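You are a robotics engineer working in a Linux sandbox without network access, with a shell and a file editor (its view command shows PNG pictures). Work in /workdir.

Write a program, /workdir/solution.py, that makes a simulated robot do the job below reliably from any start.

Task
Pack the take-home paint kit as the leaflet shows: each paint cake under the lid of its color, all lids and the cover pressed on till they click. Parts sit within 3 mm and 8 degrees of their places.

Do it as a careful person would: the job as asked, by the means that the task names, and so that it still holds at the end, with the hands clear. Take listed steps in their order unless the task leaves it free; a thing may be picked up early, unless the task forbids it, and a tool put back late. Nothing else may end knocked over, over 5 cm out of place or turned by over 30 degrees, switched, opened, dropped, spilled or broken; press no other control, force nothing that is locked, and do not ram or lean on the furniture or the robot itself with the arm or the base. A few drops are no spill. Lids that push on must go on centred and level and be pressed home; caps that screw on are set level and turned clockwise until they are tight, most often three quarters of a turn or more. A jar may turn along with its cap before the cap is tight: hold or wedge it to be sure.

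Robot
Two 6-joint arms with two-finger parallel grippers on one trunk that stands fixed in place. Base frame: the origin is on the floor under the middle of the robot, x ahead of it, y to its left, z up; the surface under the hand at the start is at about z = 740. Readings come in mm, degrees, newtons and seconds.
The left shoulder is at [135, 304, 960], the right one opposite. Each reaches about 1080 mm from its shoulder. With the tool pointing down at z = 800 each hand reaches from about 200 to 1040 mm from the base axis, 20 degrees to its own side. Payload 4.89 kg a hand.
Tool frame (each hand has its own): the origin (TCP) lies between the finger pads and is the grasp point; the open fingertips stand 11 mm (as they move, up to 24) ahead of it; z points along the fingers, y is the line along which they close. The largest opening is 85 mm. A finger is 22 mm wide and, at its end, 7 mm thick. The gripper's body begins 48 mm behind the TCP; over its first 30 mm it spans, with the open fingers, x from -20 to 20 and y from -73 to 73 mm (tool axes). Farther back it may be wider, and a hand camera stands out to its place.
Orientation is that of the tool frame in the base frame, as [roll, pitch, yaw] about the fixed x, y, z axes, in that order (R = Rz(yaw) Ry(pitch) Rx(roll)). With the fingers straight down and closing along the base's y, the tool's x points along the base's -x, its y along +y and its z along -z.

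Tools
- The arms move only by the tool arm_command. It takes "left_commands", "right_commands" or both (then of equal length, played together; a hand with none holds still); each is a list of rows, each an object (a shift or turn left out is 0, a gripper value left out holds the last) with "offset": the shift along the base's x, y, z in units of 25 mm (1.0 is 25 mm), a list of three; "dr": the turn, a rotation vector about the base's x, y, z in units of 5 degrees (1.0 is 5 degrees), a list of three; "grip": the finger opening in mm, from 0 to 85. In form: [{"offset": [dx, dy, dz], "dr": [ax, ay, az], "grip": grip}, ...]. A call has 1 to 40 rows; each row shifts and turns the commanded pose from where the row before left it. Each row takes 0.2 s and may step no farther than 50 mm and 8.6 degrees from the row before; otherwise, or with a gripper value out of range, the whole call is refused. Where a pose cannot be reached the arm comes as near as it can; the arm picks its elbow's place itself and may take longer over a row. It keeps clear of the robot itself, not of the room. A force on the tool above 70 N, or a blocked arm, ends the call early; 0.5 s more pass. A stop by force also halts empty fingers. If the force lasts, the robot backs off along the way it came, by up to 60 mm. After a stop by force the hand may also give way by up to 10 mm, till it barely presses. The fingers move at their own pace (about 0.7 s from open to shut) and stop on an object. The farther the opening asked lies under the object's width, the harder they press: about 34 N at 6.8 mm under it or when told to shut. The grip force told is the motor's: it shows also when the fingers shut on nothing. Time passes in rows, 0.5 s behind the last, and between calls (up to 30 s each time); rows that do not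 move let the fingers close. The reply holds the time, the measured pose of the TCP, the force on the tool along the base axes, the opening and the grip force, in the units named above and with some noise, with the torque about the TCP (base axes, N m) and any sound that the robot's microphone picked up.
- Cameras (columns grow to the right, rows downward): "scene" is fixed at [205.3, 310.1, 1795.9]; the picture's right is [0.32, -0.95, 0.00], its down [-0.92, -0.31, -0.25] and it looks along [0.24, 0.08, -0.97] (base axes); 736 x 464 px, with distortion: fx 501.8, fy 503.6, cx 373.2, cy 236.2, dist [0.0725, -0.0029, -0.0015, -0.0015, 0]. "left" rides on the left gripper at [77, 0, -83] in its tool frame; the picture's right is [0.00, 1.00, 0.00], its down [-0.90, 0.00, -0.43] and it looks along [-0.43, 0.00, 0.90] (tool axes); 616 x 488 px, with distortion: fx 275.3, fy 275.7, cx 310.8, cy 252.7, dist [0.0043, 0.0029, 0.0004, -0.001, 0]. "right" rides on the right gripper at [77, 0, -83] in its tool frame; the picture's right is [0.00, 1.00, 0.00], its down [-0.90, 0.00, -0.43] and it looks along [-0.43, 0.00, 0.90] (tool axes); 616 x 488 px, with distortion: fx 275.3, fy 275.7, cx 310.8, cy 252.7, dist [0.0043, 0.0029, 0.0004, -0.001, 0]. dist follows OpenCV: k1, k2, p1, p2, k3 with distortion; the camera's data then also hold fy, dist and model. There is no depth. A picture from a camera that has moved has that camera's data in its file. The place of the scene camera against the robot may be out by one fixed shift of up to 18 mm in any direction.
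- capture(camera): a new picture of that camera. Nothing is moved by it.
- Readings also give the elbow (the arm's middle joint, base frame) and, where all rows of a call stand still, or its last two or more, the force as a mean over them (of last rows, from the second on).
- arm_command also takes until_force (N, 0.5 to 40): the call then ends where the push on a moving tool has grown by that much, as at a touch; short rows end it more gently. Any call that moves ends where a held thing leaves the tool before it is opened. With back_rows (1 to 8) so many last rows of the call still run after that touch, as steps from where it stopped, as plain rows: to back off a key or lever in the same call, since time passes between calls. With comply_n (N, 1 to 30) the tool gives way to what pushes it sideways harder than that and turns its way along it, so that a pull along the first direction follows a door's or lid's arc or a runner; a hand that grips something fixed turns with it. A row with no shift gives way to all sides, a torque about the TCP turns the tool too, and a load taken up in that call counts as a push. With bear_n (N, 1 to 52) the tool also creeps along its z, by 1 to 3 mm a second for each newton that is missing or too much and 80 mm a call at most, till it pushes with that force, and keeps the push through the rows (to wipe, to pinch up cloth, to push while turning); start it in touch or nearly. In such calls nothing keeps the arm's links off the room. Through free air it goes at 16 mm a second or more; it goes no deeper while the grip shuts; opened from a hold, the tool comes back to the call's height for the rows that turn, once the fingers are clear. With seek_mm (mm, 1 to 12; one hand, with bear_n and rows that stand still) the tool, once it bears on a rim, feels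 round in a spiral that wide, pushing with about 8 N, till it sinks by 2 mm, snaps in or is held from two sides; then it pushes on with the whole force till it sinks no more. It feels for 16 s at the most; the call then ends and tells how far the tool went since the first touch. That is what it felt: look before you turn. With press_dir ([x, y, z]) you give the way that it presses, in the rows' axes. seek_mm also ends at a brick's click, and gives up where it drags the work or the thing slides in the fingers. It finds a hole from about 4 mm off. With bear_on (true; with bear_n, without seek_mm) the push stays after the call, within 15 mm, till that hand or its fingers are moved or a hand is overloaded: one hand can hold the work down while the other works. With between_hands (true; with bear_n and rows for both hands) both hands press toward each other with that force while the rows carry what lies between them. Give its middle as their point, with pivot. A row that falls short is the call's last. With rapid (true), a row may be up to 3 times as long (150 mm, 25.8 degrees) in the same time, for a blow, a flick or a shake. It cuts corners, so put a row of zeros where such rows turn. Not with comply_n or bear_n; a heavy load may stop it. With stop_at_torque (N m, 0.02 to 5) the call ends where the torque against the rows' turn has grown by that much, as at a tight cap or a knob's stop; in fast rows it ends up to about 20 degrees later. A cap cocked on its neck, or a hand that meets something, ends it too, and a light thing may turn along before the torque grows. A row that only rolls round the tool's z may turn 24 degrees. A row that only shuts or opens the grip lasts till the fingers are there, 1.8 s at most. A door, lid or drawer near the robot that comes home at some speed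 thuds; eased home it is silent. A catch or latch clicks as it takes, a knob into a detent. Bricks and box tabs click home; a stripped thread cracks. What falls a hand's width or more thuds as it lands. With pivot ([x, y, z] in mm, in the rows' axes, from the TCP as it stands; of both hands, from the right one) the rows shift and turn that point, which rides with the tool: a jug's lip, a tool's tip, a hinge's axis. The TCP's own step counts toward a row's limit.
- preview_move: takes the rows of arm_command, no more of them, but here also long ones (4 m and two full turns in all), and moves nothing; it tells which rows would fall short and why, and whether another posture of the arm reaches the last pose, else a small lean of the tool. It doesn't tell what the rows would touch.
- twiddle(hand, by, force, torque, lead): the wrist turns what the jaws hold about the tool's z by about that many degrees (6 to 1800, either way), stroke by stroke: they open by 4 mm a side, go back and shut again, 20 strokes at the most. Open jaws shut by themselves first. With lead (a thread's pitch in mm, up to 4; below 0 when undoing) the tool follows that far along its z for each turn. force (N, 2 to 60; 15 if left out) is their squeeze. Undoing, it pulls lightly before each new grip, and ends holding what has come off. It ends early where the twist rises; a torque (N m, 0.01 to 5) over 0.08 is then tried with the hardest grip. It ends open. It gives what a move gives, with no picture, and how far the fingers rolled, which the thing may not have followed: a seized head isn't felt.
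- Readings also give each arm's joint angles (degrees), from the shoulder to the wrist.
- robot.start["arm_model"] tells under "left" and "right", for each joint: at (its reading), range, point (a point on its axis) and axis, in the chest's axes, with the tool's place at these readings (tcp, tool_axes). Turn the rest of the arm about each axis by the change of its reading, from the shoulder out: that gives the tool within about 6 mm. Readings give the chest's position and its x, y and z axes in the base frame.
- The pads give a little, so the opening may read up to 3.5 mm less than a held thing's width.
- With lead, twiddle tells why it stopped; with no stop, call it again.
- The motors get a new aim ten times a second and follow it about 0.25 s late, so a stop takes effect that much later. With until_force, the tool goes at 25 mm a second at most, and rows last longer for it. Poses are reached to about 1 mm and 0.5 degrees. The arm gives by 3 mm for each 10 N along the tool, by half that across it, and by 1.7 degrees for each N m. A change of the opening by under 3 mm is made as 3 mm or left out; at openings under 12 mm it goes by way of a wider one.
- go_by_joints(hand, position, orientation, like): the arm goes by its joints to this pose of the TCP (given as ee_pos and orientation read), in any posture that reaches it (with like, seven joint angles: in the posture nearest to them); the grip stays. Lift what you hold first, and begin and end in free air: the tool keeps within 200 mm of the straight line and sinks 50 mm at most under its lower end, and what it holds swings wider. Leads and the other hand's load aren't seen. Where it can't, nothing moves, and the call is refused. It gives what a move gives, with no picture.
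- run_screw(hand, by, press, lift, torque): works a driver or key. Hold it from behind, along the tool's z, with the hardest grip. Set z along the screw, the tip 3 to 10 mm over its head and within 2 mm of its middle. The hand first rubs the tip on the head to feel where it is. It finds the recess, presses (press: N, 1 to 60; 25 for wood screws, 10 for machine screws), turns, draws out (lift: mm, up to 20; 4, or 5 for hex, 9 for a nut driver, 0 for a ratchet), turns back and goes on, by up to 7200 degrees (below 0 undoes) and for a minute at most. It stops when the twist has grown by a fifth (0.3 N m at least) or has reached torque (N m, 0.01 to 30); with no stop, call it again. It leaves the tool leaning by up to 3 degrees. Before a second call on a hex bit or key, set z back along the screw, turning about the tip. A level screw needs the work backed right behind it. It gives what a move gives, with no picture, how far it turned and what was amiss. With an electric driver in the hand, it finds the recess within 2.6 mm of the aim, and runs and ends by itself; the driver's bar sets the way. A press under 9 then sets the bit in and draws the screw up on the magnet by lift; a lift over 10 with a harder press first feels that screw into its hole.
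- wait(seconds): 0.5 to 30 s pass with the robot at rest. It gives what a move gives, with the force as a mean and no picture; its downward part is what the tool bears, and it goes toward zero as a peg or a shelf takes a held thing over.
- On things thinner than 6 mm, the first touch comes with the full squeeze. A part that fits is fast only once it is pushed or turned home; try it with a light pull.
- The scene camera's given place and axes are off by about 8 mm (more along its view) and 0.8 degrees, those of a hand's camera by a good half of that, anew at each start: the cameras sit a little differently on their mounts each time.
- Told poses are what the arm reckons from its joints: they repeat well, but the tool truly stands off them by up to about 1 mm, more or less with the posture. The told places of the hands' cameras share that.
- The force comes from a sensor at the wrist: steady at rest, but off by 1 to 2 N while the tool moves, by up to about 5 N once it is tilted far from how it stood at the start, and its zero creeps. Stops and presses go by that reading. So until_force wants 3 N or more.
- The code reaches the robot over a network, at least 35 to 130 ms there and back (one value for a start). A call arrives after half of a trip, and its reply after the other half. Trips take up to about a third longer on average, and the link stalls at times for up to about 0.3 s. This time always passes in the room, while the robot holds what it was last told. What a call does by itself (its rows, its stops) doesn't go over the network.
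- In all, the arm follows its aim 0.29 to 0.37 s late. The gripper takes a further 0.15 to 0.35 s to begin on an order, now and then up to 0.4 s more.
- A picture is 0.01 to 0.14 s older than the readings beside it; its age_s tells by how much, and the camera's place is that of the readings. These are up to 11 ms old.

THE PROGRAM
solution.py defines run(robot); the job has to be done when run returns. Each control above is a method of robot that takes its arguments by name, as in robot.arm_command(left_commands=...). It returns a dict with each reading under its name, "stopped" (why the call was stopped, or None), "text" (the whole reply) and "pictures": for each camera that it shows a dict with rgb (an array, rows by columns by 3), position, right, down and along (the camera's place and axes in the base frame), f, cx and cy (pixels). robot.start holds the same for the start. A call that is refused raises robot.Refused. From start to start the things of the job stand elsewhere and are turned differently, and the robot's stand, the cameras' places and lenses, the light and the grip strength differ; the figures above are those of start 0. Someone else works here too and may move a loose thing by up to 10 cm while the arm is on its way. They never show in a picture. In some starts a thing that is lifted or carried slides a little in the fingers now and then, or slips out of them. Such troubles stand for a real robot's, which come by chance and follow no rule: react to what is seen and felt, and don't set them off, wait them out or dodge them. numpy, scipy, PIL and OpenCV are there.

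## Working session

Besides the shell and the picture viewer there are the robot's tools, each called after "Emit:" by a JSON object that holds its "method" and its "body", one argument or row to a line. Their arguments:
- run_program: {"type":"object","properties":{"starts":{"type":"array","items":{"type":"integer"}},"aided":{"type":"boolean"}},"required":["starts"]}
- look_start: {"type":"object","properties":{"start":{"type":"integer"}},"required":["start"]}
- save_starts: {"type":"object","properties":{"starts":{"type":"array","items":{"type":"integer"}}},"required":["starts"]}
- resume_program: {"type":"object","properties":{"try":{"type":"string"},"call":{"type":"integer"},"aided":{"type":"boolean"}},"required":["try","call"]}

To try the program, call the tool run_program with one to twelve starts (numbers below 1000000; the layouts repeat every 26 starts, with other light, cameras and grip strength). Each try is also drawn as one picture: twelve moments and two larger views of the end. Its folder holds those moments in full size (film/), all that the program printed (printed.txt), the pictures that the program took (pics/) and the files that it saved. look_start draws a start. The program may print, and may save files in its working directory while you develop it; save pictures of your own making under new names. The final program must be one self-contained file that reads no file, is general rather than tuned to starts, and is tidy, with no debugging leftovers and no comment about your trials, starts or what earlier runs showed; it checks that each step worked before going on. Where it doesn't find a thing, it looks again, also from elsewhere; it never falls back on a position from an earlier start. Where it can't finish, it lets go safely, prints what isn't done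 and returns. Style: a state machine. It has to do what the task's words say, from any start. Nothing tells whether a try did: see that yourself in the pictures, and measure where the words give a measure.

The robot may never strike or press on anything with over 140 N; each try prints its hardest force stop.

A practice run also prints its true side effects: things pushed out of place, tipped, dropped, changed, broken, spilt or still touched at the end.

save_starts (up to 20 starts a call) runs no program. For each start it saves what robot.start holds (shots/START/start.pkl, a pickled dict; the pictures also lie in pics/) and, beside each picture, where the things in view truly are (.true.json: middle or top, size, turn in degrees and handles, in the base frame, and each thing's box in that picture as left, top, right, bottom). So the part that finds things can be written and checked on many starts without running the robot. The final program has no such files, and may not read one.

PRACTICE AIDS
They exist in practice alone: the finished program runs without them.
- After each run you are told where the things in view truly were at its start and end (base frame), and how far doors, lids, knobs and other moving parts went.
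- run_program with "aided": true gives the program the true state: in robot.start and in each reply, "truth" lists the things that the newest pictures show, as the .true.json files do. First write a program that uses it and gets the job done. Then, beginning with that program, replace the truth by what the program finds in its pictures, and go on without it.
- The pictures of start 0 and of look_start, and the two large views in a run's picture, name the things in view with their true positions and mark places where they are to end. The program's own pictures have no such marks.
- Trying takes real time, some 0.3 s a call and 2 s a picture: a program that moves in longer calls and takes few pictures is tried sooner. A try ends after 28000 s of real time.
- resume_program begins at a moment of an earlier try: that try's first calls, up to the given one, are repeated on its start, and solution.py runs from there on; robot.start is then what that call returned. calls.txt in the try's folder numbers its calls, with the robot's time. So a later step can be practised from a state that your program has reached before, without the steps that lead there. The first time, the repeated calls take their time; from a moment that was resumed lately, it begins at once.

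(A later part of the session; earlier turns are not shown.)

View /workdir/v/c5.png

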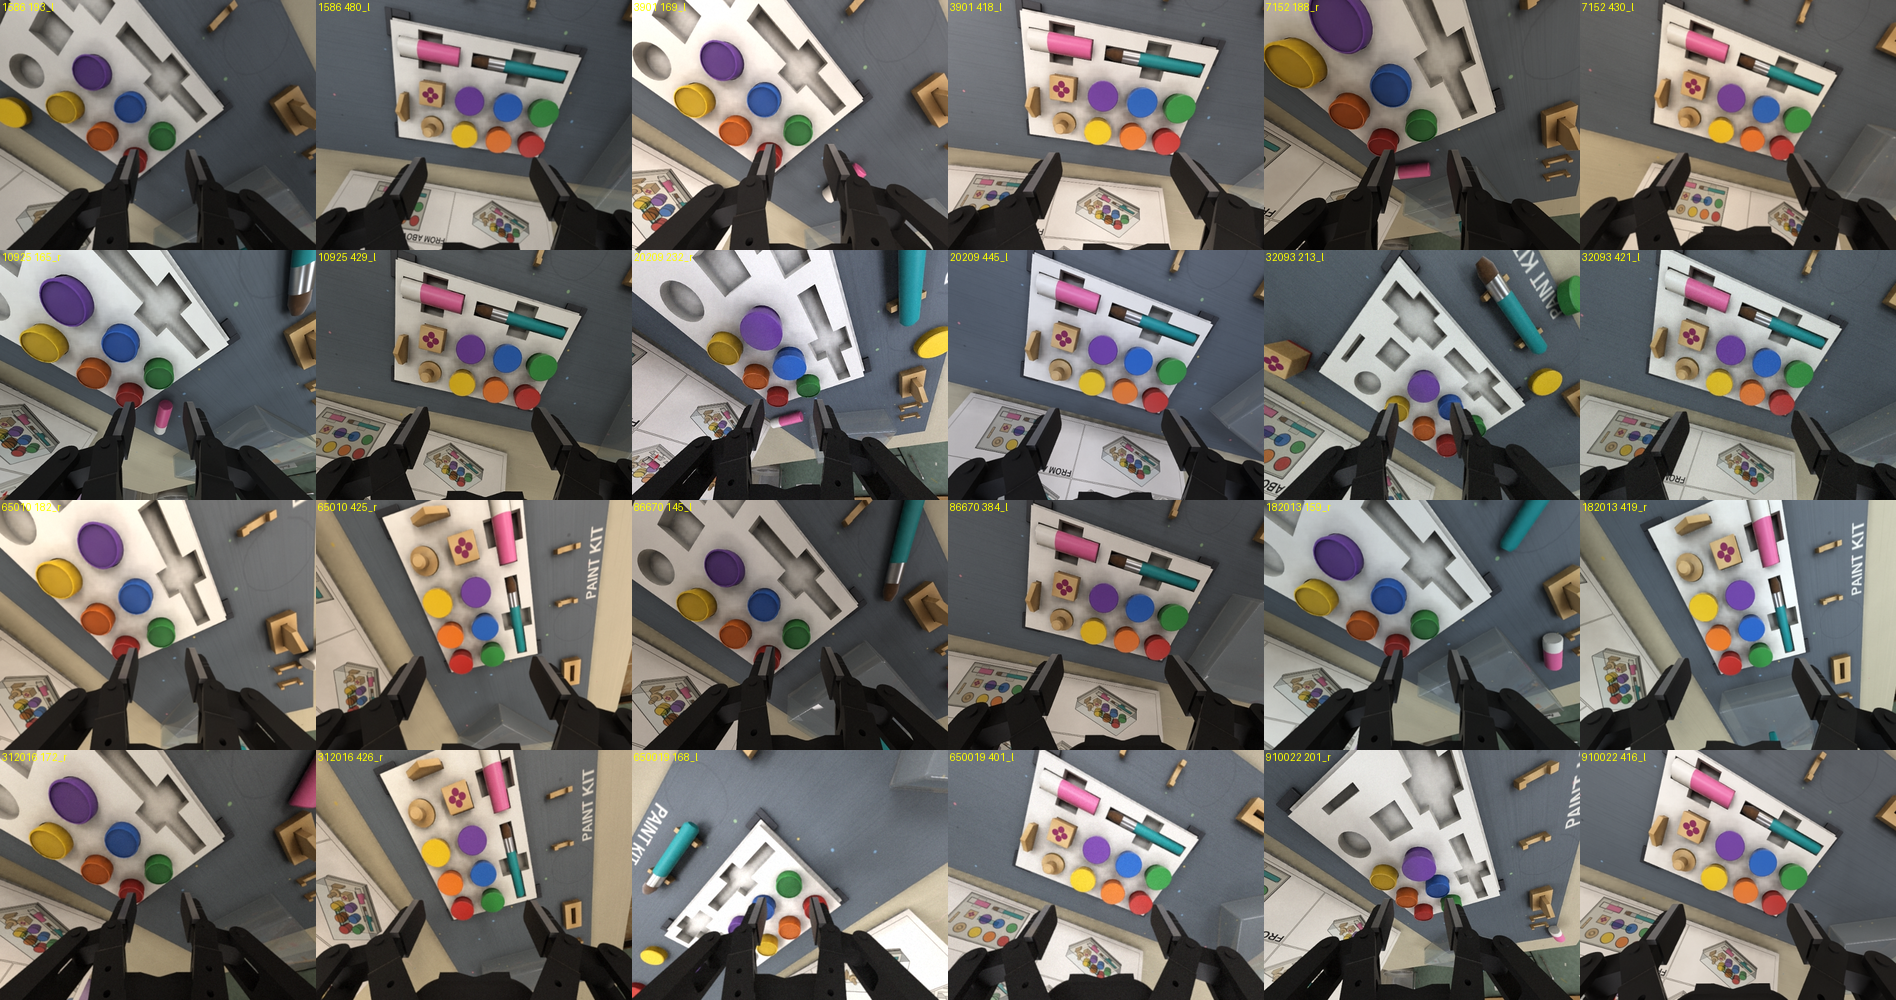

